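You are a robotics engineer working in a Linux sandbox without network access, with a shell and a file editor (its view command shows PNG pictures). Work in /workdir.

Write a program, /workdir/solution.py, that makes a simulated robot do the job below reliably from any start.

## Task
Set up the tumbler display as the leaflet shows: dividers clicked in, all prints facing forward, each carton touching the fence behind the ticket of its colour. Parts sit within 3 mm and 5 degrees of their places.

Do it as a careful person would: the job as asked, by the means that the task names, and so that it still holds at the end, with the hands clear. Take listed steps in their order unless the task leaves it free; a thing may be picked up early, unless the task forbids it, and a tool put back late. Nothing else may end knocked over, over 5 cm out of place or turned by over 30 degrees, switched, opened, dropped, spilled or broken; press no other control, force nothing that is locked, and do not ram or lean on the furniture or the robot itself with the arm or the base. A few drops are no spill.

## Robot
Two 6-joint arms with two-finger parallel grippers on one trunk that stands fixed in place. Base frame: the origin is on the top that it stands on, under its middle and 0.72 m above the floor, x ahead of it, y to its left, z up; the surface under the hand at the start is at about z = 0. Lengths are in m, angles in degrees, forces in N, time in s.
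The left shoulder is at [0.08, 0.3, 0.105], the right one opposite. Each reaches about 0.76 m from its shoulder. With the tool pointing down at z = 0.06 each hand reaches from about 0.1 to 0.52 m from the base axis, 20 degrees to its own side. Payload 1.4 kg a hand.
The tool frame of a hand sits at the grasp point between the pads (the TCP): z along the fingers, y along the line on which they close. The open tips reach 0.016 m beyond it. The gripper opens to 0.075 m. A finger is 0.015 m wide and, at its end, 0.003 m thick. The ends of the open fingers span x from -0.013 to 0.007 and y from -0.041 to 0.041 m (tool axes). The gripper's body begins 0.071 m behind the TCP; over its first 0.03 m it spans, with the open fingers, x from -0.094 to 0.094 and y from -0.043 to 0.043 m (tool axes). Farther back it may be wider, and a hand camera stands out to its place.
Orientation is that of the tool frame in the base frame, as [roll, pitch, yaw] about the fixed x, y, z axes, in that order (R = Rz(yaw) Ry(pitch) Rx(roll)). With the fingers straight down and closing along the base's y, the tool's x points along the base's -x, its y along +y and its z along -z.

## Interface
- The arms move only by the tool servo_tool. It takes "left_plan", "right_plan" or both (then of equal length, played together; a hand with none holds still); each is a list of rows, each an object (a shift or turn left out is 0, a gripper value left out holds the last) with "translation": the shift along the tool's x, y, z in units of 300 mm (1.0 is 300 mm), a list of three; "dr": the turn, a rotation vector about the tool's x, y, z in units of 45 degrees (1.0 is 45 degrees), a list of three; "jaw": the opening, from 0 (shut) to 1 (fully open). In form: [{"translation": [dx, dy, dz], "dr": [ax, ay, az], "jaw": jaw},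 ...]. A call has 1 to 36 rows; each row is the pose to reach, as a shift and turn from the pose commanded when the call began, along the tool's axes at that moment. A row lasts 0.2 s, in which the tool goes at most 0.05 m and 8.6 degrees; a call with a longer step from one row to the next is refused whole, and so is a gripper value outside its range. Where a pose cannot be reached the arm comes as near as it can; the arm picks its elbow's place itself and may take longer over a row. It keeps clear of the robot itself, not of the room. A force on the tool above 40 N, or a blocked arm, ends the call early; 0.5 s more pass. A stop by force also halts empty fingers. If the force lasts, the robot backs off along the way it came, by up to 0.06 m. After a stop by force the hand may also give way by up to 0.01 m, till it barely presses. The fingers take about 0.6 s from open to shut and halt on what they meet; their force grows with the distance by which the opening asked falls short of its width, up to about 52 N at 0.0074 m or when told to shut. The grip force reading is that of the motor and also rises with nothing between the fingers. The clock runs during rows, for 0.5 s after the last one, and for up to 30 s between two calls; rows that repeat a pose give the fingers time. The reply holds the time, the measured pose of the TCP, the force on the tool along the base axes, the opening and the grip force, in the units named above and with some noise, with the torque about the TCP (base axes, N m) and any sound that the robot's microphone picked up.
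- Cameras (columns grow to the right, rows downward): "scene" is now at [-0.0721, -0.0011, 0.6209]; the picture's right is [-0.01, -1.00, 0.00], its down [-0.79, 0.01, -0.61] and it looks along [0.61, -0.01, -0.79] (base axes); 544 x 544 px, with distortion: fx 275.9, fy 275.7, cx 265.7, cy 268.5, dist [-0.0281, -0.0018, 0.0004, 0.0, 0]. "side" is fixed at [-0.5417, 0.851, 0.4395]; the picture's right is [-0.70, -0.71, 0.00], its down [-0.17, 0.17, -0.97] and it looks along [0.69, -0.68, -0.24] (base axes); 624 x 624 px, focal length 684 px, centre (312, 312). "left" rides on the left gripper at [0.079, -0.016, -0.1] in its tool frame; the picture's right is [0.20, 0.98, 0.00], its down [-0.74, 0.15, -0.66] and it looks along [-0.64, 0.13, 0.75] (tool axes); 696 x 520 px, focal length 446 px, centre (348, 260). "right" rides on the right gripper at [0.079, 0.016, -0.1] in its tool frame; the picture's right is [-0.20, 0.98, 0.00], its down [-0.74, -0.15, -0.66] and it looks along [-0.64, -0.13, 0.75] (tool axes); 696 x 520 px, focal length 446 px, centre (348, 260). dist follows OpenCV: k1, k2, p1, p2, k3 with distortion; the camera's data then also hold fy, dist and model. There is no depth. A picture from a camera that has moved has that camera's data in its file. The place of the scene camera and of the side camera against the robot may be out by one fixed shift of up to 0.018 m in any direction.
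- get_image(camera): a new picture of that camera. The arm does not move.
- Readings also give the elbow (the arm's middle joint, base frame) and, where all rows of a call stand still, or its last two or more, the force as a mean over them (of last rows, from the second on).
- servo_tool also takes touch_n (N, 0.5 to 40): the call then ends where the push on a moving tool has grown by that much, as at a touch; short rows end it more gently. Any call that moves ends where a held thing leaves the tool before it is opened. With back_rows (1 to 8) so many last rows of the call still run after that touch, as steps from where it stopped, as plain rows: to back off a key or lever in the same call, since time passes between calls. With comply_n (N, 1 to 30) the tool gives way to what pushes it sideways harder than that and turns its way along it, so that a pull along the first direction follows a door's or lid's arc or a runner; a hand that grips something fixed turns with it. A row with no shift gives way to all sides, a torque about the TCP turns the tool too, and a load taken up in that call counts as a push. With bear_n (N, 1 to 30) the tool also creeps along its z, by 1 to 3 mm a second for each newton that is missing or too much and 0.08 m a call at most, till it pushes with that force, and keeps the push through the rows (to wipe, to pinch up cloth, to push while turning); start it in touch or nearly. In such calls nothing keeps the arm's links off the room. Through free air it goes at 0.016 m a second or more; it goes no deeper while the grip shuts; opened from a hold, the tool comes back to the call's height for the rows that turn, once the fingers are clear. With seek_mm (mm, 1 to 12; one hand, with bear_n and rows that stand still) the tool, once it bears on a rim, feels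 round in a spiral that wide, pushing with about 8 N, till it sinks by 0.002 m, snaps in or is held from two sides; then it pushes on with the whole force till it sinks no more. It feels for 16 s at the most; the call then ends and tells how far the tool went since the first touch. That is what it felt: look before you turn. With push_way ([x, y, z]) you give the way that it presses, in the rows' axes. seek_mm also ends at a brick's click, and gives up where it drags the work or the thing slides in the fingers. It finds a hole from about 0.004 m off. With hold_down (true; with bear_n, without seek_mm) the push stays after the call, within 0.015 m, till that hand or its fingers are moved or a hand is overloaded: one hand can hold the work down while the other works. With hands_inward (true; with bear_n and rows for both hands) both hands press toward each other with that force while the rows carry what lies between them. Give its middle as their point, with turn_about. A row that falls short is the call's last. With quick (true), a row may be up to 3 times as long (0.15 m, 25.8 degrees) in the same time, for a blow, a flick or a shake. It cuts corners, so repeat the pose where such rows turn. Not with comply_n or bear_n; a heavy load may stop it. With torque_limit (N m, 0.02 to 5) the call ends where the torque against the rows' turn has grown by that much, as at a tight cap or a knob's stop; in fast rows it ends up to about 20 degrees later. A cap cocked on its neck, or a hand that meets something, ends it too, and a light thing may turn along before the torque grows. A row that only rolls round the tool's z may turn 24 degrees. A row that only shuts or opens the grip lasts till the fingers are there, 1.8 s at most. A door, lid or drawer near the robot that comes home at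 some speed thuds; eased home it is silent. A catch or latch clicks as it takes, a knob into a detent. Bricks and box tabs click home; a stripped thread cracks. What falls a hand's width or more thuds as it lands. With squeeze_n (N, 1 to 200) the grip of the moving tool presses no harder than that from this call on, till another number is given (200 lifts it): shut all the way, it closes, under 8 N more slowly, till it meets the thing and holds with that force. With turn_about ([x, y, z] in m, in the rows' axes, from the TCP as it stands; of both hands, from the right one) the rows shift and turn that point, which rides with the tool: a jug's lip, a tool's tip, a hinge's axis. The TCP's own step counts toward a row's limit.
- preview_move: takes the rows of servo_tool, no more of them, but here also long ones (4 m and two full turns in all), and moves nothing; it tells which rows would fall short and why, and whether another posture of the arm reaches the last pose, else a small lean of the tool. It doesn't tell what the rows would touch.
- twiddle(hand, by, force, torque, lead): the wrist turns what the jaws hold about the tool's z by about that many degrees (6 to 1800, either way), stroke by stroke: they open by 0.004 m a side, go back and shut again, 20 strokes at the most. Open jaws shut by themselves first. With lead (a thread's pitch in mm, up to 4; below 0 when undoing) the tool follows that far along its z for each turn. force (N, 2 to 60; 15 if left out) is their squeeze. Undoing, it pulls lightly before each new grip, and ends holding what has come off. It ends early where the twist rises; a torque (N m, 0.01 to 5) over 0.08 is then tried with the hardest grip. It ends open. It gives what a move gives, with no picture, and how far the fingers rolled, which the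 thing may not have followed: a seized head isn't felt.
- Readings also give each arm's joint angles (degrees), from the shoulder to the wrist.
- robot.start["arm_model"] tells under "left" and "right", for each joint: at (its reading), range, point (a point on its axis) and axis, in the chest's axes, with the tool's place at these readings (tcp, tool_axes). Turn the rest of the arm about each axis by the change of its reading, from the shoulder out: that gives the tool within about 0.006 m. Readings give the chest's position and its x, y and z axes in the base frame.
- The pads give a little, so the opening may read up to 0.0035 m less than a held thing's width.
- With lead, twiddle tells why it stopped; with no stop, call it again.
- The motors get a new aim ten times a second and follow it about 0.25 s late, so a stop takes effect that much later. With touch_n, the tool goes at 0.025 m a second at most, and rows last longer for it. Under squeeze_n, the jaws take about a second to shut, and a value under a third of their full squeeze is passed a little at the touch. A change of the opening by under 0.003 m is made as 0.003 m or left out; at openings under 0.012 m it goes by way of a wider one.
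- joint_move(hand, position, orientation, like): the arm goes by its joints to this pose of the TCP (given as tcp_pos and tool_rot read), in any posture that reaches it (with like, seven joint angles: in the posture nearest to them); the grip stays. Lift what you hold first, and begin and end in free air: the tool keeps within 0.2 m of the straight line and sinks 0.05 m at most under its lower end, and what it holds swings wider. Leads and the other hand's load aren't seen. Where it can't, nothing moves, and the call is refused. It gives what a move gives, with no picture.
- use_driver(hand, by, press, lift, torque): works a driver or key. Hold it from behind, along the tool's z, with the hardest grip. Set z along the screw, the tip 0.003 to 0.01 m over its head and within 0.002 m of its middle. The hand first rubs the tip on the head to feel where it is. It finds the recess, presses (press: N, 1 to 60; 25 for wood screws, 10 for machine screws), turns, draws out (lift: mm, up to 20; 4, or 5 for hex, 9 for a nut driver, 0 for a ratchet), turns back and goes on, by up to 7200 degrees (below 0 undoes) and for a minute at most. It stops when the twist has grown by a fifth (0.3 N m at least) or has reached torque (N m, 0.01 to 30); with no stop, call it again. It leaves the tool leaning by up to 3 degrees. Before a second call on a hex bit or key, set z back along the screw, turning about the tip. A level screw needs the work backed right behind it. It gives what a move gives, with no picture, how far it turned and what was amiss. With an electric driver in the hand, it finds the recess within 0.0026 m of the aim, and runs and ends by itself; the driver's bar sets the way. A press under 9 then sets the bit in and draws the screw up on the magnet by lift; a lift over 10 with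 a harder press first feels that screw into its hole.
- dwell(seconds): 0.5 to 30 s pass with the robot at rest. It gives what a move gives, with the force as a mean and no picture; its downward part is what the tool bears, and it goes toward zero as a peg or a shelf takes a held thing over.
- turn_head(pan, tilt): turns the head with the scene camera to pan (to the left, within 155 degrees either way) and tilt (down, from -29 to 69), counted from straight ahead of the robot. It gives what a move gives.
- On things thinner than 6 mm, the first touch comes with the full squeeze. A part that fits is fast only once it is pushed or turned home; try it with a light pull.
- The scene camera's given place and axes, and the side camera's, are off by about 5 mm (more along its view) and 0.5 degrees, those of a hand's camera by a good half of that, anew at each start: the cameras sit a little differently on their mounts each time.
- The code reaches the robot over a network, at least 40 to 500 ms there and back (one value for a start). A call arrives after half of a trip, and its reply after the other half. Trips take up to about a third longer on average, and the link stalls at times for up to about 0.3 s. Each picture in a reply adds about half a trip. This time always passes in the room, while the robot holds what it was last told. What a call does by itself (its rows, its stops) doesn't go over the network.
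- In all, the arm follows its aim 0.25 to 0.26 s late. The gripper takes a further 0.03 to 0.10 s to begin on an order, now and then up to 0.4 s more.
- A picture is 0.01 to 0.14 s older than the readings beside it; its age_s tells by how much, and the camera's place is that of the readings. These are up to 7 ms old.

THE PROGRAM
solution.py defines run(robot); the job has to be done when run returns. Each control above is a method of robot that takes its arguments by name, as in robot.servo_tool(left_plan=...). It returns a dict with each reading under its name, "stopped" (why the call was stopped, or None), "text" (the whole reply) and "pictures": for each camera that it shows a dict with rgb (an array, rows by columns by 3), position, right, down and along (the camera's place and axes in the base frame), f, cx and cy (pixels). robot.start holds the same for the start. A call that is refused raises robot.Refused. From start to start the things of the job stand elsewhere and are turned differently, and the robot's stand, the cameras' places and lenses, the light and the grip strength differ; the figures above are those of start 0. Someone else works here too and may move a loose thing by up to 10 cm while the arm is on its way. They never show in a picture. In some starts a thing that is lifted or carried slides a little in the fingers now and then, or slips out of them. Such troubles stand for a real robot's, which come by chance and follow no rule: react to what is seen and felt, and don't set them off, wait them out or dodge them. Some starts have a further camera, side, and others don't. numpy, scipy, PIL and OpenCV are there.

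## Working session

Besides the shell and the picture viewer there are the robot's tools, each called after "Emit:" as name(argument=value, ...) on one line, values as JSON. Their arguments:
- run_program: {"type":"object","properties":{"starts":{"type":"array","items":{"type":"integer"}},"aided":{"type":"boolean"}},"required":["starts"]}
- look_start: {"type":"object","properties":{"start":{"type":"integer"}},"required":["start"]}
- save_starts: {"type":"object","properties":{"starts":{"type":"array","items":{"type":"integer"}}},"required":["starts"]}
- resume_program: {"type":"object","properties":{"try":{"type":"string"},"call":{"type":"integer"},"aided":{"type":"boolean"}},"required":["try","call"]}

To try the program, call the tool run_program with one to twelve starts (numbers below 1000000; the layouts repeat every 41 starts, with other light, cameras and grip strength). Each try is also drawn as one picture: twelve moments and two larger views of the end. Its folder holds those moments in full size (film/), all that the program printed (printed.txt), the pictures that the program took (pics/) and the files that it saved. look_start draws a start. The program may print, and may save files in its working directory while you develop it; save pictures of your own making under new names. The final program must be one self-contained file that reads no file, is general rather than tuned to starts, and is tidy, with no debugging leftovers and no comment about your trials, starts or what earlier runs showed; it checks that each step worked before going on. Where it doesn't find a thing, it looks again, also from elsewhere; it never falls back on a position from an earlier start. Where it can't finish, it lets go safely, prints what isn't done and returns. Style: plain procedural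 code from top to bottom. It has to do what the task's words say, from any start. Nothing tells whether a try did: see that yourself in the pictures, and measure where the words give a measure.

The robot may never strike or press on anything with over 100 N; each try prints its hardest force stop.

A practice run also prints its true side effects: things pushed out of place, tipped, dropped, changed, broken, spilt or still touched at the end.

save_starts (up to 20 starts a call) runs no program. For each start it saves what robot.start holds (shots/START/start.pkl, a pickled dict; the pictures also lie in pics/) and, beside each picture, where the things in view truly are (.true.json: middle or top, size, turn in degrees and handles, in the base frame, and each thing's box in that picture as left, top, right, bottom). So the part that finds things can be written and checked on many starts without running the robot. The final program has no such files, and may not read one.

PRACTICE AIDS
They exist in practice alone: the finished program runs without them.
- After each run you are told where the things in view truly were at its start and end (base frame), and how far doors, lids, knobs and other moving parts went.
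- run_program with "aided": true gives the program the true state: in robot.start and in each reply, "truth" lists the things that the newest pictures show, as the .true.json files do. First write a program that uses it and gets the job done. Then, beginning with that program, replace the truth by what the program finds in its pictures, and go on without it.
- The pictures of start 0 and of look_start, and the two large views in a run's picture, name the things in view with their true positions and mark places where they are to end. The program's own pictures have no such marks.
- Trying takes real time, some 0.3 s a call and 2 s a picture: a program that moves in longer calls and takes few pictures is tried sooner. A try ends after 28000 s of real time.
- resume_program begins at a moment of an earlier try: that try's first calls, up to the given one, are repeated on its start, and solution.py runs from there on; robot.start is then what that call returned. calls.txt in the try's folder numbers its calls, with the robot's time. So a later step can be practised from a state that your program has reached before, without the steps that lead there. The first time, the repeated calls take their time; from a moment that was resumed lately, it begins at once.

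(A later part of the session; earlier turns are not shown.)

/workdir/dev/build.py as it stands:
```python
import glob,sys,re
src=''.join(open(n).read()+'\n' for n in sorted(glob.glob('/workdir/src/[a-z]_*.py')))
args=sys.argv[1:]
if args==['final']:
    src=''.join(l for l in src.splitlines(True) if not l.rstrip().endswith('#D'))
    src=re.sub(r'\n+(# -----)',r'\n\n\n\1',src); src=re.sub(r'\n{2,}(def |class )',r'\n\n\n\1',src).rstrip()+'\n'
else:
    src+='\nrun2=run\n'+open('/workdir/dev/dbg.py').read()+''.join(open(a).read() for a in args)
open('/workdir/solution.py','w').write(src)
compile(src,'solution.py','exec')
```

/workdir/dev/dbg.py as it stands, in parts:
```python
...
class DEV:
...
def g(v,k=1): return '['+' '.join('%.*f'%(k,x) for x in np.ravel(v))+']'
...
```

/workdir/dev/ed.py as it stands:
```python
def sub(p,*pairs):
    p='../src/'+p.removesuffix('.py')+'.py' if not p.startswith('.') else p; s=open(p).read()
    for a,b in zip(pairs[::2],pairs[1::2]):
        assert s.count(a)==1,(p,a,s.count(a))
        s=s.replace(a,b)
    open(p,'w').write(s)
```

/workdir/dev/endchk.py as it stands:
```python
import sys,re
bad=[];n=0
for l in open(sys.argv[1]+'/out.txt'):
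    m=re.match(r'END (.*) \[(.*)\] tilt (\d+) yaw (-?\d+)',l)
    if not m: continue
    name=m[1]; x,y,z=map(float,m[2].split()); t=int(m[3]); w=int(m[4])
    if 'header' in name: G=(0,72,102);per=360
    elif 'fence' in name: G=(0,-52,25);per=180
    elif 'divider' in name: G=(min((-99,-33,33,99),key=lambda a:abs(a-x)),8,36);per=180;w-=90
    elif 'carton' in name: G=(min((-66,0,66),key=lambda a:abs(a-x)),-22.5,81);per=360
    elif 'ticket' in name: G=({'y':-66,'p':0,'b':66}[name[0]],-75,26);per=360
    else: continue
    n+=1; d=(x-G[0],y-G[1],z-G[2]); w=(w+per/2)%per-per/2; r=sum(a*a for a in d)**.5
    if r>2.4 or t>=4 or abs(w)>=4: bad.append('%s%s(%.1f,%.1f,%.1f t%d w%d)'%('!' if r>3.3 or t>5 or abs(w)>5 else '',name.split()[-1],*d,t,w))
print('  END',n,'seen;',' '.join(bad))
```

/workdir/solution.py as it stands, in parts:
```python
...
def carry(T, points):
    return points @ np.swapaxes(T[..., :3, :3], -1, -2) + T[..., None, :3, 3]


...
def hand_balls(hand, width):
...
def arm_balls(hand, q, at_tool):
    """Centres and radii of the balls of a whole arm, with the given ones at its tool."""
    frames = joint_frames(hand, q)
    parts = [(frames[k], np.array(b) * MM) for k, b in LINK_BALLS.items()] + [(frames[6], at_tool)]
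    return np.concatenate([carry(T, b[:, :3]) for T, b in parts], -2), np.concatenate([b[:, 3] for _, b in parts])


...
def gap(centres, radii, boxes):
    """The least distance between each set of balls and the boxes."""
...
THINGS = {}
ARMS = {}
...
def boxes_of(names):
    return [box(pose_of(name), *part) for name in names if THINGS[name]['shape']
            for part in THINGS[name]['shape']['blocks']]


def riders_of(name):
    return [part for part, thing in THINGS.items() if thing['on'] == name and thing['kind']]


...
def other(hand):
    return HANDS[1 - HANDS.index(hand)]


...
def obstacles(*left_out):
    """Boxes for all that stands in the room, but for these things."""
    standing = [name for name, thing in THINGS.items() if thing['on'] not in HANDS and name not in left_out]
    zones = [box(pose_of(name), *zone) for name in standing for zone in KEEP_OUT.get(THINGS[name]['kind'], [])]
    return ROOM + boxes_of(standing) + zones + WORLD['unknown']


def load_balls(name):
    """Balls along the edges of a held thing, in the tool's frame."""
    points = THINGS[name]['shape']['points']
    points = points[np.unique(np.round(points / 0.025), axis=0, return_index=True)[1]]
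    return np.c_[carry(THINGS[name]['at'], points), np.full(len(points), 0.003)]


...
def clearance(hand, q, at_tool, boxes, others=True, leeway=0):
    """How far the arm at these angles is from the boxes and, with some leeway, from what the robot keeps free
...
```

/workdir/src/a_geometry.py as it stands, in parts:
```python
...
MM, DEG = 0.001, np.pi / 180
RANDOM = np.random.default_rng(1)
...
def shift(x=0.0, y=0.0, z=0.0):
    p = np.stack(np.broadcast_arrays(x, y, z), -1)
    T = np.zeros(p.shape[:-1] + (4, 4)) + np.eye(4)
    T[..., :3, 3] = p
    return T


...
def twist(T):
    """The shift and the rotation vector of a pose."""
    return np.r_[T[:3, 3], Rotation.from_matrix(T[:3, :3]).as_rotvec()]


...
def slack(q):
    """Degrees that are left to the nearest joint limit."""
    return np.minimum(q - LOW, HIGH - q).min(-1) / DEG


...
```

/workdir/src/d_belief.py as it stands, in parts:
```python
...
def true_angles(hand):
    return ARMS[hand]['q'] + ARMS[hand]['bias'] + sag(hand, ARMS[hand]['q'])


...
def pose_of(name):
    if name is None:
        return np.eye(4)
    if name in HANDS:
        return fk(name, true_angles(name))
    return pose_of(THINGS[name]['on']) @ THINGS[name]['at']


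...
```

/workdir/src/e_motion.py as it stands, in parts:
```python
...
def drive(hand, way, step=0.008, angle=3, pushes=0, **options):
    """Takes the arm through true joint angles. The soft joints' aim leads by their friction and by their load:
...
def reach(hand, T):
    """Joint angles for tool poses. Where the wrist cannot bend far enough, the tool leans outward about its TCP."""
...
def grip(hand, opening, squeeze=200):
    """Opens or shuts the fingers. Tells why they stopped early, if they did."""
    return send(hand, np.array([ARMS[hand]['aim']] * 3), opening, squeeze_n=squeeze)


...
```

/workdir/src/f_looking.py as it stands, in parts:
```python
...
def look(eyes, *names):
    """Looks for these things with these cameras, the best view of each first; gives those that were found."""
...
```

```bash
cd /workdir; rm -rf src_bak14; cp -r src src_bak14; cp solution.py solution_run053.py; cd dev; python3 - <<'E'
from ed import sub
sub('e_motion', '''def load_balls(name):
    """Balls along the edges of a held thing, in the tool's frame."""
    points = THINGS[name]['shape']['points']
    points = points[np.unique(np.round(points / 0.025), axis=0, return_index=True)[1]]
    return np.c_[carry(THINGS[name]['at'], points), np.full(len(points), 0.003)]
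''', '''def load_balls(name):
    """Balls along the edges of a held thing, in the tool's frame."""
    points = THINGS[name]['shape']['points']
    points = points[np.unique(np.round(points / 0.025), axis=0, return_index=True)[1]]
    return np.c_[carry(THINGS[name]['at'], points), np.full(len(points), 0.003)]


def margins(hand, q, leeway=0):
    """How far the arm at these angles, with what it holds, is from the robot itself and from all else."""
    at_tool = np.vstack([hand_balls(hand, ARMS[hand]['width'])] + [load_balls(name) for name in riders_of(hand)])
    return np.array([clearance(hand, q, at_tool, []) + leeway,
                     gap(*arm_balls(hand, q, at_tool), obstacles() + boxes_of(riders_of(other(hand))))])
''')
E
grep -n "leeway\|load_balls\|find_way" ../src/*.py; sed -n 60,90p ../src/k_fallen.py; sed -n 205,235p ../src/k_fallen.py; grep -n "find_way\|travel\|load_balls" *.py | head -20
```

```text
../src/e_motion.py:165:def load_balls(name):
../src/e_motion.py:172:def margins(hand, q, leeway=0):
../src/e_motion.py:174:    at_tool = np.vstack([hand_balls(hand, ARMS[hand]['width'])] + [load_balls(name) for name in riders_of(hand)])
../src/e_motion.py:175:    return np.array([clearance(hand, q, at_tool, []) + leeway,
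../src/e_motion.py:186:def clearance(hand, q, at_tool, boxes, others=True, leeway=0):
../src/e_motion.py:187:    """How far the arm at these angles is from the boxes and, with some leeway, from what the robot keeps free
../src/e_motion.py:200:    return np.minimum(least + leeway, gap(centres, radii, boxes))
../src/e_motion.py:203:def find_way(hand, start, goal, at_tool, boxes):
../src/e_motion.py:206:    leeway = max(0, 0.024 - clearance(hand, ends, at_tool, []).min())
../src/e_motion.py:207:    need = min(0.015, clearance(hand, ends, at_tool, boxes, leeway=leeway).min() - 0.003)
../src/e_motion.py:217:            gaps = clearance(hand, blend @ ways, at_tool, boxes, leeway=leeway)
../src/e_motion.py:222:            gaps = clearance(hand, way, at_tool, boxes, leeway=leeway)
../src/e_motion.py:224:                DEV.say('    travel', hand, attempt, 'gap', g(gaps[[0, 30, 60, 90, -1]] / MM, 0), g(gaps.min() / MM), g(goal / DEG, 0), g(leeway / MM, 0))  #D
../src/e_motion.py:236:    at_tool = np.vstack([hand_balls(hand, arm['width'])] + [load_balls(name) for name in riders_of(hand)])
../src/e_motion.py:239:        way, gaps = find_way(hand, true_angles(hand), goal, at_tool, obstacles() + boxes_of(riders_of(other(hand))))
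../src/g_grasps.py:111:def ease(hand, poses, opening, boxes, press=0, leeway=0):
../src/g_grasps.py:125:        body = clearance(hand, q[:, some], balls[FINGERS:], boxes, False, leeway) / 0.015
../src/g_grasps.py:144:    return np.minimum(ease(hand, poses, HANDLING[kind]['opening'], boxes, leeway=0.008), room / 0.02)
            set_thing(name, None, upended(name), (3, 3, 3, 3, 3, 2))
            vote = -vote
    if not looks:
        thing['decoys'] = thing.get('decoys', [])[-1:] + [box(pose_of(name), np.add(SIZE[kind], 10), (0, 0, -5))]
        lose(name)
    thing['decoys'] = []
    lying = LYING[kind] @ turn(2, np.pi * (pose_of(name)[2, 1] > 0))
    under = pose_of(name) @ inv(lying)
    level = place(*under[:2, 3], yaw_of(under), under[2, 3])
    tilt = twist(inv(level) @ under)
    set_thing(name, None, level @ nudge(tilt * (np.abs(tilt) > 3.5 * DEG)) @ lying, (3, 3, 3, 0.5, 0.5, 1.5), seat=None)
    return vote > 0.3


def touch_down(hand, name, grasp, opening):
    """Sets the tool down at a pose on a lying plate, till the fingertips bear lightly. Gives that pose (base frame)."""
    park(other(hand))
    approach(hand, shift(z=0.04) @ pose_of(name) @ grasp, name, opening)
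    ARMS[hand]['away'] = inv(pose_of(hand)) @ shift(z=0.04) @ pose_of(hand)
    for z in (0.02, 0.006):
        if not look([hand], name):
            lose(name)
        goal = pose_of(name) @ grasp
        settle(hand, shift(z=z) @ goal, goal[:3, 3] + (0, 0, z))
    glide(hand, [shift(z=0.006) @ goal, goal], 0.003, [np.zeros(6), push((0, 0, -2), shift(*goal[:3, 3]))])
    return goal


def drag_plate(name):
    """Drags a lying plate under the shut fingers to where it can be pinched. Tells whether a hand can do that."""
    here, kind, boxes = pose_of(name), THINGS[name]['kind'], obstacles(name)
    eases = ease_of_held(hand, name, poses)
    if eases.max() <= 0:
        raise Trouble(f'there is no room to lay the {name} down')
    some, kind = np.flatnonzero(eases > 0), THINGS[name]['kind']
    theirs = ease_to_pinch(other(hand), name, places[some, None] @ LYING[kind] @ PINCHES[kind][0]).max(1)
    DEV.say('  pass on', len(some), (theirs > 0).sum())  #D
    set_down(hand, name, poses[some[(np.minimum(eases[some], theirs) + 0.2 * eases[some]).argmax()]])


def perch(hand, name, goals):
    """Lays a pinched plate on a carton, or else passes it on."""
    plans = [best_perch(hand, name, goals, inv(THINGS[name]['at'])[None], [0]) for _ in range(2)]
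    score, _, carton, at = max(plans, key=lambda plan: plan[0])
    if score < -1:
        return pass_on(hand, name)
    set_thing('place', carton, at, [0] * 6)
    approach(hand, shift(z=0.04) @ tool_for(name, np.eye(4)), 'place')
    look_at_held(hand, name)
    eyes = observe(hand, name)
    for z in (0.012, 0.0015):
        measure(eyes, name)
        settle(hand, shift(z=z) @ tool_for(name, np.eye(4)), pose_of('place')[:3, 3] + (0, 0, z))
    set_thing(name, None, pose_of('place'), (2, 2, 1.5, 0.7, 0.7, 2))
    ARMS[hand]['away'] = inv(pose_of(hand)) @ shift(z=0.04) @ pose_of(hand)
    let_go(hand, HANDLING[THINGS[name]['kind']]['wide'])
    if not look(eyes, name):
        lose(name)


def pick_up(name, goals):
    """Gets a plate that lies flat into a hand that can bring it to one of the goals (base frame), or to its rack."""
e1.py:61:"travel(hand, ik(hand, pose_of(name) @ grasp @ away)","travel(hand, ik(hand, upright(name) @ grasp @ away)",
e2.py:35:"    for _ in range(3):\n        way, gaps = find_way","    ARMS[hand]['trim'] = np.zeros(6)\n    for _ in range(3):\n        way, gaps = find_way")
e2.py:205:        travel(hand, ik(hand, pose_of('place') @ shift(z=0.03) @ guide), 0.02)
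e20.py:102:        travel(hand, reach(hand, pose_of('place') @ shift(z=0.03) @ guide), opening)
e20.py:166:        travel(hand, q, OPENING)
e4.py:14:sub('h_parts.py',"travel(hand, ik(hand, upright(name) @ grasp @ away)","travel(hand, reach(hand, upright(name) @ grasp @ away)",
e4.py:15:"travel(hand, ik(hand, tool_for(name, T)))","travel(hand, reach(hand, tool_for(name, T)))",
e4.py:16:"travel(hand, ik(hand, pose_of('place') @ shift(z=0.03) @ guide), 0.02)","travel(hand, reach(hand, pose_of('place') @ shift(z=0.03) @ guide), 0.02)")
e4.py:17:sub('i_cartons.py',"travel(hand, ik(hand, spot @","travel(hand, reach(hand, spot @")
e5.py:6:cut('e_motion.py','def travel(',None,'''def travel(hand, goal, opening=None):
e5.py:11:    at_tool = np.vstack([hand_balls(hand, arm['width'])] + [load_balls(name) for name in riders_of(hand)])
e5.py:14:        way, gaps = find_way(hand, true_angles(hand), goal, at_tool, obstacles() + boxes_of(riders_of(other(hand))))
e5.py:31:        travel(hand, PARKED[hand])
e5.py:196:        travel(hand, reach(hand, pose_of('place') @ shift(z=0.03) @ guide), opening)
ex8.py:10:    at=np.vstack([hand_balls(h,0),load_balls('header')])
ex8.py:17:        try: travel(h,goal)
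exp1.py:20:        travel(hand, reach(hand, pose_of('place') @ shift(z=0.04) @ guide), 0.016)
exp1m.py:18:    o=np.array(out); d=o[2]-(o[1]+o[3])/2; print(s,rep,'travel',d.round(2),'deg',np.degrees(d/2/32.57).round(2))
fr.py:26:drive=travel=park=lambda *a,**k:None
ln.py:7:        if 'travel' in l: mode='view'
```

```bash
cd /workdir/dev; python3 - <<'E'
from ed import sub
sub('e_motion', '''def margins(hand, q, leeway=0):
    """How far the arm at these angles, with what it holds, is from the robot itself and from all else."""
    at_tool = np.vstack([hand_balls(hand, ARMS[hand]['width'])] + [load_balls(name) for name in riders_of(hand)])
    return np.array([clearance(hand, q, at_tool, []) + leeway,
                     gap(*arm_balls(hand, q, at_tool), obstacles() + boxes_of(riders_of(other(hand))))])


''', '',
'''def find_way(hand, start, goal, at_tool, boxes):
    """A way between two sets of joint angles that keeps clear of the room, and how clear it is all along."""
    ends = np.array([start, goal])
    leeway = max(0, 0.024 - clearance(hand, ends, at_tool, []).min())
    need = min(0.015, clearance(hand, ends, at_tool, boxes, leeway=leeway).min() - 0.003)
''', '''def margins(hand, q):
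    """How far the arm at these angles, with what it holds, is from the robot itself and from all else."""
    at_tool = np.vstack([hand_balls(hand, ARMS[hand]['width'])] + [load_balls(name) for name in riders_of(hand)])
    boxes = obstacles() + boxes_of(riders_of(other(hand)))
    return np.stack([clearance(hand, q, at_tool, []), gap(*arm_balls(hand, q, at_tool), boxes)], -1)


def find_way(hand, start, goal):
    """A way between two sets of joint angles that keeps clear of the room, and how clear it is all along."""
    own, room = margins(hand, np.array([start, goal])).min(0)
    leeway, need = (max(0, 0.024 - own), 0), min(0.015, room - 0.003)
''',
'''            gaps = clearance(hand, blend @ ways, at_tool, boxes, leeway=leeway)
''', '''            gaps = margins(hand, blend @ ways) + leeway
''',
'''            risk = 2500 * np.maximum(0, 0.045 - gaps) ** 2 + 2000 * np.maximum(0, need + 0.001 - gaps)
''', '''            risk = (2500 * np.maximum(0, 0.045 - gaps) ** 2 + 2000 * np.maximum(0, need + 0.001 - gaps)).sum(-1)
''',
'''            gaps = clearance(hand, way, at_tool, boxes, leeway=leeway)
            if gaps.min() >= need and (attempt >= 3 or gaps[20:-20].min() > 0.027):
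''', '''            gaps = (margins(hand, way) + leeway).min(-1)
            if gaps.min() >= (need if attempt >= 3 else 0.027):
''',
'''g(goal / DEG, 0), g(leeway / MM, 0))  #D''', '''g(goal / DEG, 0), g(leeway[0] / MM, 0), 'room', g(margins(hand, way)[:, 1].min() / MM, 0))  #D''',
'''def travel(hand, goal, opening=None, wary=False):
    """Takes the arm to these true joint angles. The fingers shut to an opening before it, or open to it after.
    If wary, it stops short of a goal where the room is tight. Tells whether it went all the way."""
''', '''def travel(hand, goal, opening=None):
    """Takes the arm to these true joint angles. The fingers shut to an opening before it, or open to it after."""
''',
'''    at_tool = np.vstack([hand_balls(hand, arm['width'])] + [load_balls(name) for name in riders_of(hand)])
    arm['trim'] = np.zeros(6)
    for attempt in range(3):
        way, gaps = find_way(hand, true_angles(hand), goal, at_tool, obstacles() + boxes_of(riders_of(other(hand))))
        count = np.flatnonzero(gaps > 0.028).max(initial=0) + 1 if wary and gaps[-1] < 0.018 else len(way)
        stop = drive(hand, way[:count], np.clip(gaps[:count] * 0.9, 0.012, 0.044), 7.5)
''', '''    arm['trim'] = np.zeros(6)
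    for attempt in range(3):
        way, gaps = find_way(hand, true_angles(hand), goal)
        stop = drive(hand, way, np.clip(gaps * 0.9, 0.012, 0.044), 7.5)
''',
'''    if opening is not None and opening > arm['width'] + 0.002 and count == len(way):
        grip(hand, opening)
    return count == len(way)
''', '''    if opening is not None and opening > arm['width'] + 0.002:
        grip(hand, opening)
''')
sub('f_looking', '''def approach(hand, goal, name, opening=None):
    """Takes the tool to a pose near a thing. Where the room is tight, it looks from a little way off first."""
    at = inv(pose_of(name)) @ goal
    if not travel(hand, reach(hand, goal), opening, wary=True):
        look([hand], THINGS[name]['on'] or name)
        travel(hand, reach(hand, pose_of(name) @ at), opening)''',
'''def stand_off(hand, goal):
    """Joint angles that bring the tool near a pose, but leave more room round the arm; None if there is room enough."""
    steps = np.vstack([np.zeros(3), RANDOM.normal(0, 0.03, (600, 3))])
    q = reach(hand, shift(*steps.T) @ goal)
    (own, room), spare = margins(hand, q).T, slack(q - ARMS[hand]['bias'])
    fits = (spare > min(spare[0], 5) - 0.5) & (own > min(own[0], 0.02) - 0.001)
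    best = (np.minimum(room, 0.04) - 0.15 * norm(steps, axis=1) + fits).argmax()
    DEV.say('    standoff', g(room[[0, best]] / MM, 0), g(steps[best] / MM, 0), g(own[[0, best]] / MM, 0), g(spare[[0, best]], 0))  #D
    return q[best] if room[0] < 0.025 else None


def approach(hand, goal, name, opening=None):
    """Takes the tool to a pose near a thing. Where the room is tight, it looks from a little way off first."""
    at, base = inv(pose_of(name)) @ goal, THINGS[name]['on'] or name
    if opening is not None and opening < ARMS[hand]['width'] - 0.002:
        grip(hand, opening)
    before = stand_off(hand, goal)
    if before is not None:
        travel(hand, before)
        was = inv(pose_of(hand)) @ pose_of(name)  #D
        seen = look([hand], base)  #D
        if not seen and base == 'deck':  #D
            seen = look([hand], *riders_of(base))  #D
        DEV.say('    offlook', base, sorted(seen), g(norm(twist(inv(was) @ inv(pose_of(hand)) @ pose_of(name))[:3]) / MM))  #D
    travel(hand, reach(hand, pose_of(name) @ at), opening)''')
E
grep -n "#D\|#F\|final" build.py | head -20
```

```text
4:if args==['final']:
5:    src=''.join(l for l in src.splitlines(True) if not l.rstrip().endswith('#D'))
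```

```bash
cd /workdir/dev; python3 - <<'E'
from ed import sub
sub('f_looking', '''    if opening is not None and opening < ARMS[hand]['width'] - 0.002:
        grip(hand, opening)
    before = stand_off(hand, goal)
    if before is not None:
        travel(hand, before)
        was = inv(pose_of(hand)) @ pose_of(name)  #D
        seen = look([hand], base)  #D
        if not seen and base == 'deck':  #D
            seen = look([hand], *riders_of(base))  #D
        DEV.say('    offlook', base, sorted(seen), g(norm(twist(inv(was) @ inv(pose_of(hand)) @ pose_of(name))[:3]) / MM))  #D
''', '''    before = stand_off(hand, goal)
    if before is not None:
        travel(hand, before, opening)
        was = inv(pose_of(name)) @ pose_of(hand)  #D
        if not look([hand], base) and base == 'deck':
            DEV.say('    offlook misses the deck')  #D
            look([hand], *riders_of(base))
        DEV.say('    offlook', base, g((inv(pose_of(name)) @ pose_of(hand) - was)[:3, 3] / MM))  #D
''')
E
python3 build.py; python3 names.py | grep -v 'shadows\|unused . \|unused .* in '; sed -n 78,110p ../src/f_looking.py; cat sm.sh; ls ../runs | tail -8
```

```text
unused globals {'setup_truth', 'pinch_set', 'os', 'time', 'restore', 'grasp_set', '_'}
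long lines [861, 982, 1156, 1522, 1650, 2082, 2300, 2796, 2799, 2806, 2819, 2824, 2835, 2861, 2865, 2866, 2867, 2877, 2881, 2890] 2896


def stand_off(hand, goal):
    """Joint angles that bring the tool near a pose, but leave more room round the arm; None if there is room enough."""
    steps = np.vstack([np.zeros(3), RANDOM.normal(0, 0.03, (600, 3))])
    q = reach(hand, shift(*steps.T) @ goal)
    (own, room), spare = margins(hand, q).T, slack(q - ARMS[hand]['bias'])
    fits = (spare > min(spare[0], 5) - 0.5) & (own > min(own[0], 0.02) - 0.001)
    best = (np.minimum(room, 0.04) - 0.15 * norm(steps, axis=1) + fits).argmax()
    DEV.say('    standoff', g(room[[0, best]] / MM, 0), g(steps[best] / MM, 0), g(own[[0, best]] / MM, 0), g(spare[[0, best]], 0))  #D
    return q[best] if room[0] < 0.025 else None


def approach(hand, goal, name, opening=None):
    """Takes the tool to a pose near a thing. Where the room is tight, it looks from a little way off first."""
    at, base = inv(pose_of(name)) @ goal, THINGS[name]['on'] or name
    before = stand_off(hand, goal)
    if before is not None:
        travel(hand, before, opening)
        was = inv(pose_of(name)) @ pose_of(hand)  #D
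        if not look([hand], base) and base == 'deck':
            DEV.say('    offlook misses the deck')  #D
            look([hand], *riders_of(base))
        DEV.say('    offlook', base, g((inv(pose_of(name)) @ pose_of(hand) - was)[:3, 3] / MM))  #D
    travel(hand, reach(hand, pose_of(name) @ at), opening)

# summary of troubles and the end state of each try of a run
for d in /workdir/runs/$1_*; do echo "== $(basename $d) $(grep -c '^DONE' $d/out.txt) done; slid fits $(grep -c '~ ok' $d/out.txt)"; grep -n '^RAISE\|^CRASH\|^Not done' $d/out.txt | sed 's/ @ .* \([a-z_]* [a-z_]*\) call/ @ \1/' | cut -c1-${2:-130} | head -${3:-8}; python3 /workdir/dev/endchk.py $d; done
051_start253
051_start285
051_start286
052_start285
053_start3003
053_start3004
053_start3005
053_start3006
```

Emit:
run_program(starts=[3005,3007,3008], aided=true)

```text
start 3005: the program ran to its end; ended at 2645 s after 1686 calls; force stops 0; side effects: none; picture: runs/054_start3005/film.png
truly, at the start (base frame, m): display deck middle [0.361, 0.043, 0.019], turned 140.0 degrees; front fence middle [0.593, 0.185, 0.023], turned -135.0 degrees; header board middle [0.625, 0.153, 0.1], turned -135.0 degrees; little tumbler carton middle [0.101, -0.142, 0.063], turned 40.0 degrees; yellow price ticket middle [0.064, -0.106, 0.024], turned -135.0 degrees; little tumbler carton middle [0.223, -0.243, 0.063], turned 79.0 degrees; pink price ticket middle [0.02, -0.15, 0.024], turned -135.0 degrees; little tumbler carton middle [0.247, -0.062, 0.063], turned 79.0 degrees; blue price ticket middle [0.107, -0.062, 0.024], turned -135.0 degrees; lane divider middle [0.523, 0.297, 0.034], turned -135.0 degrees; lane divider middle [0.495, 0.269, 0.034], turned -135.0 degrees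; lane divider middle [0.467, 0.24, 0.034], turned -135.0 degrees; lane divider middle [0.438, 0.212, 0.034], turned -135.0 degrees; leaflet middle [0.461, -0.291, 0.133], turned -128.0 degrees
truly, at the end (base frame, m): display deck middle [0.305, 0.139, 0.019], turned -75.0 degrees; front fence middle [0.255, 0.126, 0.025], turned 105.0 degrees; header board middle [0.377, 0.159, 0.102], turned -75.0 degrees; little tumbler carton middle [0.267, 0.196, 0.081], turned -75.0 degrees; yellow price ticket middle [0.214, 0.183, 0.026], turned -75.0 degrees; little tumbler carton middle [0.284, 0.133, 0.081], turned -75.0 degrees; pink price ticket middle [0.232, 0.119, 0.026], turned -75.0 degrees; little tumbler carton middle [0.302, 0.069, 0.081], turned -75.0 degrees; blue price ticket middle [0.25, 0.056, 0.026], turned -75.0 degrees; lane divider middle [0.322, 0.109, 0.036], turned -75.0 degrees; lane divider middle [0.304, 0.173, 0.036], turned -75.0 degrees; lane divider middle [0.286, 0.237, 0.036], turned -74.0 degrees; lane divider middle [0.339, 0.046, 0.036], turned -75.0 degrees

start 3007: the program ran to its end; ended at 2012 s after 1415 calls; force stops 0; side effects: none; picture: runs/054_start3007/film.png
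truly, at the start (base frame, m): display deck middle [0.337, -0.209, 0.019], turned 73.0 degrees; front fence middle [0.338, 0.1, 0.023], turned -90.0 degrees; header board middle [0.384, 0.1, 0.1], turned -90.0 degrees; little tumbler carton middle [0.372, -0.465, 0.063], turned 72.0 degrees; yellow price ticket middle [0.17, -0.48, 0.024], turned -90.0 degrees; little tumbler carton middle [0.257, -0.563, 0.063], turned 76.0 degrees; pink price ticket middle [0.17, -0.542, 0.024], turned -90.0 degrees; little tumbler carton middle [0.232, -0.41, 0.063], turned 76.0 degrees; blue price ticket middle [0.17, -0.418, 0.024], turned -90.0 degrees; lane divider middle [0.21, 0.13, 0.034], turned -90.0 degrees; lane divider middle [0.21, 0.09, 0.034], turned -90.0 degrees; lane divider middle [0.21, 0.05, 0.034], turned -90.0 degrees; lane divider middle [0.21, 0.01, 0.034], turned -90.0 degrees; leaflet middle [0.589, -0.376, 0.133], turned -91.0 degrees; tumbler shipping case middle [0.6, 0.31, 0.068], turned -87.0 degrees
truly, at the end (base frame, m): display deck middle [0.33, -0.204, 0.019], turned -57.0 degrees; front fence middle [0.286, -0.232, 0.025], turned 123.0 degrees; header board middle [0.391, -0.166, 0.102], turned -57.0 degrees; little tumbler carton middle [0.275, -0.159, 0.081], turned -57.0 degrees; yellow price ticket middle [0.231, -0.19, 0.026], turned -57.0 degrees; little tumbler carton middle [0.311, -0.216, 0.081], turned -57.0 degrees; pink price ticket middle [0.267, -0.245, 0.026], turned -57.0 degrees; little tumbler carton middle [0.346, -0.271, 0.081], turned -57.0 degrees; blue price ticket middle [0.302, -0.3, 0.026], turned -57.0 degrees; lane divider middle [0.355, -0.227, 0.036], turned -58.0 degrees; lane divider middle [0.284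, -0.116, 0.036], turned -57.0 degrees; lane divider middle [0.319, -0.172, 0.036], turned -58.0 degrees; lane divider middle [0.391, -0.283, 0.036], turned -57.0 degrees

start 3008: the program ran to its end; ended at 1818 s after 1311 calls; force stops 0; side effects: none; picture: runs/054_start3008/film.png
truly, at the start (base frame, m): display deck middle [0.302, -0.273, 0.019], turned -21.0 degrees; front fence middle [0.388, 0.05, 0.023], turned -90.0 degrees; header board middle [0.434, 0.05, 0.1], turned -90.0 degrees; little tumbler carton middle [0.402, -0.576, 0.063], turned 49.0 degrees; yellow price ticket middle [0.22, -0.53, 0.024], turned -90.0 degrees; little tumbler carton middle [0.297, -0.543, 0.063], turned 66.0 degrees; pink price ticket middle [0.22, -0.592, 0.024], turned -90.0 degrees; little tumbler carton middle [0.374, -0.448, 0.063], turned 92.0 degrees; blue price ticket middle [0.22, -0.468, 0.024], turned -90.0 degrees; lane divider middle [0.26, 0.08, 0.034], turned -90.0 degrees; lane divider middle [0.26, 0.04, 0.034], turned -90.0 degrees; lane divider middle [0.26, 0.0, 0.034], turned -90.0 degrees; lane divider middle [0.26, -0.04, 0.034], turned -90.0 degrees; leaflet middle [0.6, -0.411, 0.133], turned -90.0 degrees; tumbler shipping case middle [0.65, 0.26, 0.068], turned -87.0 degrees
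truly, at the end (base frame, m): display deck middle [0.351, -0.177, 0.019], turned -6.0 degrees; front fence middle [0.346, -0.229, 0.025], turned 174.0 degrees; header board middle [0.359, -0.104, 0.102], turned -6.0 degrees; little tumbler carton middle [0.282, -0.193, 0.081], turned -6.0 degrees; yellow price ticket middle [0.278, -0.245, 0.026], turned -6.0 degrees; little tumbler carton middle [0.348, -0.2, 0.081], turned -6.0 degrees; pink price ticket middle [0.343, -0.252, 0.026], turned -6.0 degrees; little tumbler carton middle [0.415, -0.207, 0.081], turned -6.0 degrees; blue price ticket middle [0.409, -0.259, 0.026], turned -6.0 degrees; lane divider middle [0.385, -0.173, 0.036], turned -5.0 degrees; lane divider middle [0.319, -0.166, 0.036], turned -6.0 degrees; lane divider middle [0.254, -0.159, 0.036], turned -6.0 degrees; lane divider middle [0.451, -0.18, 0.036], turned -6.0 degrees
```

```bash
cd /workdir; bash dev/sm.sh 054; for d in runs/054_*; do echo $d; grep -A12 '    standoff' $d/out.txt | grep 'standoff\|offlook' | cut -c1-120 | paste -sd' ' | sed 's/    standoff/\n/g' | sed 's/  */ /g' | tail -42; done
```

```text
== 054_start3005 12 done; slid fits 4
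660:RAISE 1 the hand met something on its way to the fence @ take close_on 547
665:RAISE 2 the arm did not get there @ park travel 552
790:RAISE 3 the fence does not go home @ set_in insert 660
  END 12 seen; board(-0.7,2.7,0.0 t2 w0)
== 054_start3007 12 done; slid fits 2
339:RAISE 1 there is no clear way for the arm @ travel find_way 223
342:RAISE 2 there is no clear way for the arm @ travel find_way 223
961:RAISE 3 the pink carton does not sit right @ shelve release 761
1077:RAISE 4 the header is not where it was @ close_on lose 881
1135:RAISE 5 the blue carton does not go down in its lane @ set_in shelve 920
  END 12 seen; 
== 054_start3008 12 done; slid fits 2
809:RAISE 1 the blue carton does not sit right @ shelve release 761
  END 12 seen; 
runs/054_start3005

 [25 43] [17 3 20] [79 77] [3 3] 
 [26 41] [-1 7 17] [72 70] [3 2] 
 [20 40] [26 -21 17] [93 91] [4 3] offlook deck [1.7 2.3 0.8] 
 [26 44] [-14 21 20] [116 114] [5 5] 
 [26 41] [9 7 17] [112 112] [2 3] 
 [26 41] [-2 -2 16] [147 138] [11 7] 
 [25 39] [5 3 15] [167 164] [11 10] 
 [26 42] [-1 0 17] [166 164] [25 22] 
 [36 42] [-7 -14 -1] [209 209] [62 67] 
 [28 40] [5 1 12] [128 119] [18 18] 
 [3 40] [13 10 35] [170 173] [49 40] offlook divider rack [2.5 -0.5 4.4] 
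 [6 39] [-32 -11 20] [62 61] [39 31] offlook deck [0.1 3.4 -4.3] 
 [3 42] [-6 -3 38] [191 179] [45 37] offlook divider rack [1.7 -0.1 2.8] 
 [5 40] [-25 -36 15] [124 137] [40 30] offlook deck [-0.5 4.8 -3.5] 
 [31 42] [4 -3 23] [190 186] [41 36] 
 [5 41] [-36 -4 29] [177 158] [36 25] offlook deck [-1.7 3.1 -4.4] 
 [4 42] [34 20 28] [131 141] [34 25] offlook divider rack [0.6 0.6 4.3] 
 [5 39] [-32 -11 12] [184 181] [39 35] offlook deck [-0.3 3.5 -2.6] 
 [18 40] [3 6 39] [168 166] [12 10] offlook header rack [11.3 -3.0 0.7] 
 [21 40] [-10 -15 26] [175 169] [13 5] offlook header rack [10.2 -17.4 -6.4] 
 [-0 45] [-14 -7 47] [19 28] [36 26] offlook misses the deck offlook deck [0.0 1.4 -0.0] 
 [-0 42] [-12 1 49] [18 26] [35 35] offlook deck [1.2 2.3 0.3] 
 [18 39] [16 12 20] [42 59] [11 5] offlook yellow carton [0.2 6.0 -3.2] 
 [13 43] [-5 3 30] [123 126] [18 11] offlook yellow carton [-0.7 1.0 1.3] 
 [26 42] [-7 4 16] [120 114] [10 6] 
 [23 36] [16 -3 13] [62 66] [6 5] offlook pink carton [0.2 0.6 -1.8] 
 [12 40] [-16 7 27] [47 63] [34 26] offlook pink carton [1.0 -0.9 -0.9] 
 [18 41] [-7 -28 11] [146 166] [30 29] offlook misses the deck offlook deck [0.5 0.0 -2.2] 
 [14 40] [-2 5 28] [144 137] [37 30] offlook blue carton [-0.7 6.8 -0.1] 
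 [12 41] [-26 -5 18] [189 184] [36 30] offlook blue carton [2.3 -2.2 0.5] 
 [18 40] [-7 -25 10] [185 183] [27 24] offlook misses the deck offlook deck [0.0 2.6 -1.5] 
 [-19 35] [-46 -51 16] [52 68] [35 23] offlook deck [-0.8 1.9 -2.1] 
 [-23 30] [-45 -34 20] [40 48] [36 24] offlook deck [-4.6 -3.0 3.8] 
 [33 39] [-8 -12 14] [34 24] [29 26] 
 [11 42] [-19 -15 21] [35 45] [55 53] offlook deck [2.1 17.6 5.2] 
 [17 43] [5 -18 28] [28 24] [22 13] offlook ticket rack [-2.4 -2.5 -5.7] 
 [19 41] [-13 -26 14] [57 68] [30 30] offlook deck [-0.8 7.6 2.5] 
 [18 42] [15 4 25] [85 86] [31 26] offlook ticket rack [-3.8 2.6 -7.8] 
 [19 40] [-21 -11 12] [93 88] [28 26] offlook deck [-3.7 -2.0 7.7]
runs/054_start3007

 [37 43] [-1 -5 8] [78 78] [31 29] 
 [25 40] [-4 1 17] [55 55] [36 32] 
 [25 40] [-4 5 17] [94 96] [36 32] 
 [26 42] [-11 -8 18] [143 135] [26 22] 
 [31 42] [1 -23 32] [172 170] [12 10] 
 [28 40] [10 -1 12] [153 154] [40 33] 
 [2 43] [2 4 44] [192 162] [43 31] offlook misses the deck offlook deck [1.6 1.5 0.4] 
 [28 42] [3 2 14] [169 164] [43 38] 
 [3 41] [9 -17 36] [57 82] [22 16] offlook divider rack [2.5 -5.1 -7.0] 
 [4 42] [-30 -23 18] [67 36] [42 40] offlook deck [0.6 -0.6 1.5] 
 [6 42] [-3 28 36] [104 83] [23 12] offlook divider rack [-2.9 -2.5 -1.7] 
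 [4 42] [-29 -26 15] [59 30] [47 41] offlook deck [0.8 -0.0 1.8] 
 [28 40] [23 -4 24] [25 52] [16 12] 
 [4 40] [-35 -12 16] [77 46] [43 41] offlook deck [-0.1 -0.4 3.4] 
 [10 44] [35 11 29] [148 154] [23 16] offlook divider rack [-0.4 -1.4 -2.4] 
 [4 40] [-35 -13 27] [107 86] [42 35] offlook deck [-0.3 1.7 3.3] 
 [19 41] [-9 21 14] [141 115] [16 8] offlook header rack [3.6 -1.9 1.1] 
 [0 42] [-31 -25 16] [121 94] [24 19] offlook deck [0.1 -4.9 1.7] 
 [23 40] [-17 -2 17] [162 162] [1 1] offlook yellow carton [3.0 0.1 3.2] 
 [17 40] [-6 -5 24] [107 105] [25 20] offlook yellow carton [0.6 0.1 0.8] 
 [27 41] [5 4 14] [72 75] [17 14] 
 [18 41] [1 2 24] [119 116] [21 15] offlook pink carton [2.2 0.5 0.5] 
 [13 40] [-12 3 28] [162 162] [1 1] offlook pink carton [-1.9 -1.0 -1.5] 
 [20 39] [17 -19 7] [154 158] [3 2] offlook misses the deck offlook deck [1.1 2.1 -0.6] 
 [13 45] [-14 -20 29] [130 122] [1 1] offlook deck [1.7 2.9 1.4] 
 [22 44] [-34 7 -8] [125 115] [2 2] offlook deck [-0.2 -1.3 -0.3] 
 [19 40] [24 -10 25] [95 115] [1 0] offlook blue carton [-1.0 0.2 1.5] 
 [20 40] [23 -16 10] [149 155] [1 1] offlook deck [-0.5 0.9 0.5] 
 [17 40] [17 24 24] [165 160] [8 5] offlook blue carton [-2.0 0.5 -1.2] 
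 [19 41] [-23 -44 11] [162 149] [3 3] offlook misses the deck offlook deck [0.3 0.5 -0.2] 
 [-14 39] [-49 -40 15] [96 46] [33 32] offlook deck [-2.2 -0.7 3.9] 
 [37 39] [0 9 4] [68 66] [27 25] 
 [18 43] [-13 -19 14] [67 54] [29 24] offlook deck [2.5 3.5 4.5] 
 [37 39] [-1 6 4] [94 91] [21 20] 
 [18 40] [-10 -20 15] [83 78] [33 28] offlook deck [3.1 2.7 4.9] 
 [37 41] [6 -2 11] [52 58] [20 17] 
 [18 40] [-18 -15 13] [116 100] [37 32] offlook deck [4.2 1.0 3.4]
runs/054_start3008

 [37 43] [-2 2 9] [127 128] [36 34] 
 [26 43] [2 5 19] [119 117] [23 19] 
 [37 40] [-0 6 12] [175 171] [14 10] 
 [28 40] [10 3 12] [62 68] [21 22] 
 [3 38] [6 16 34] [171 166] [37 29] offlook divider rack [-6.2 0.3 -4.2] 
 [4 41] [1 -37 14] [65 74] [36 25] offlook deck [-1.3 -3.8 3.4] 
 [-0 40] [-3 12 40] [117 108] [38 28] offlook divider rack [-2.4 -2.1 -2.9] 
 [5 40] [31 -40 23] [117 153] [45 36] offlook deck [-1.2 -3.0 5.1] 
 [31 44] [3 -4 33] [81 93] [34 27] 
 [5 40] [-6 -35 22] [180 174] [27 19] offlook deck [-2.3 -3.2 5.9] 
 [-6 38] [17 43 45] [170 181] [40 29] offlook divider rack [-2.0 -2.2 -4.0] 
 [3 45] [5 -42 18] [178 170] [23 13] offlook deck [-0.2 -1.4 5.4] 
 [13 36] [-13 34 10] [119 118] [11 13] offlook header rack [-0.7 -1.5 -1.7] 
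 [-1 41] [1 -31 30] [86 74] [22 14] offlook misses the deck offlook deck [-5.2 -3.3 11.4] 
 [14 40] [7 -6 28] [151 148] [41 34] offlook yellow carton [16.8 2.6 1.4] 
 [17 42] [-2 -7 26] [73 85] [13 7] offlook yellow carton [2.1 -0.3 1.0] 
 [25 43] [2 -3 18] [106 102] [12 8] offlook deck [0.9 -2.3 0.7] 
 [14 40] [-2 4 28] [94 95] [37 30] offlook pink carton [5.0 -1.5 0.9] 
 [13 40] [-3 -0 28] [170 165] [22 15] offlook pink carton [-1.4 0.3 -0.5] 
 [21 40] [18 -7 23] [124 117] [19 14] offlook misses the deck offlook deck [2.3 -3.9 -0.2] 
 [18 42] [7 1 25] [104 104] [28 22] offlook blue carton [3.7 -2.2 2.1] 
 [17 41] [7 -2 26] [162 158] [12 6] offlook blue carton [-0.6 -0.6 0.3] 
 [21 44] [38 -17 11] [96 86] [6 5] offlook misses the deck offlook deck [0.2 0.7 0.2] 
 [18 47] [6 -8 31] [129 120] [25 17] offlook misses the deck 
 [-17 47] [-11 -69 6] [54 39] [46 35] offlook deck [-3.4 1.5 0.4] 
 [37 41] [3 -3 9] [108 109] [26 23] 
 [18 46] [5 -31 15] [35 31] [30 25] offlook deck [-2.5 -2.4 3.5] 
 [37 42] [-4 4 12] [130 125] [31 28] 
 [18 39] [6 -21 10] [73 74] [39 35] offlook deck [-2.0 -4.1 1.3] 
 [37 42] [3 -4 11] [92 97] [27 24] 
 [18 42] [13 -28 12] [110 107] [30 25] offlook deck [0.6 -3.3 4.9] 
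 [-15 41] [-11 -55 28] [71 56] [36 25] offlook deck [-3.6 -1.1 0.8]
```

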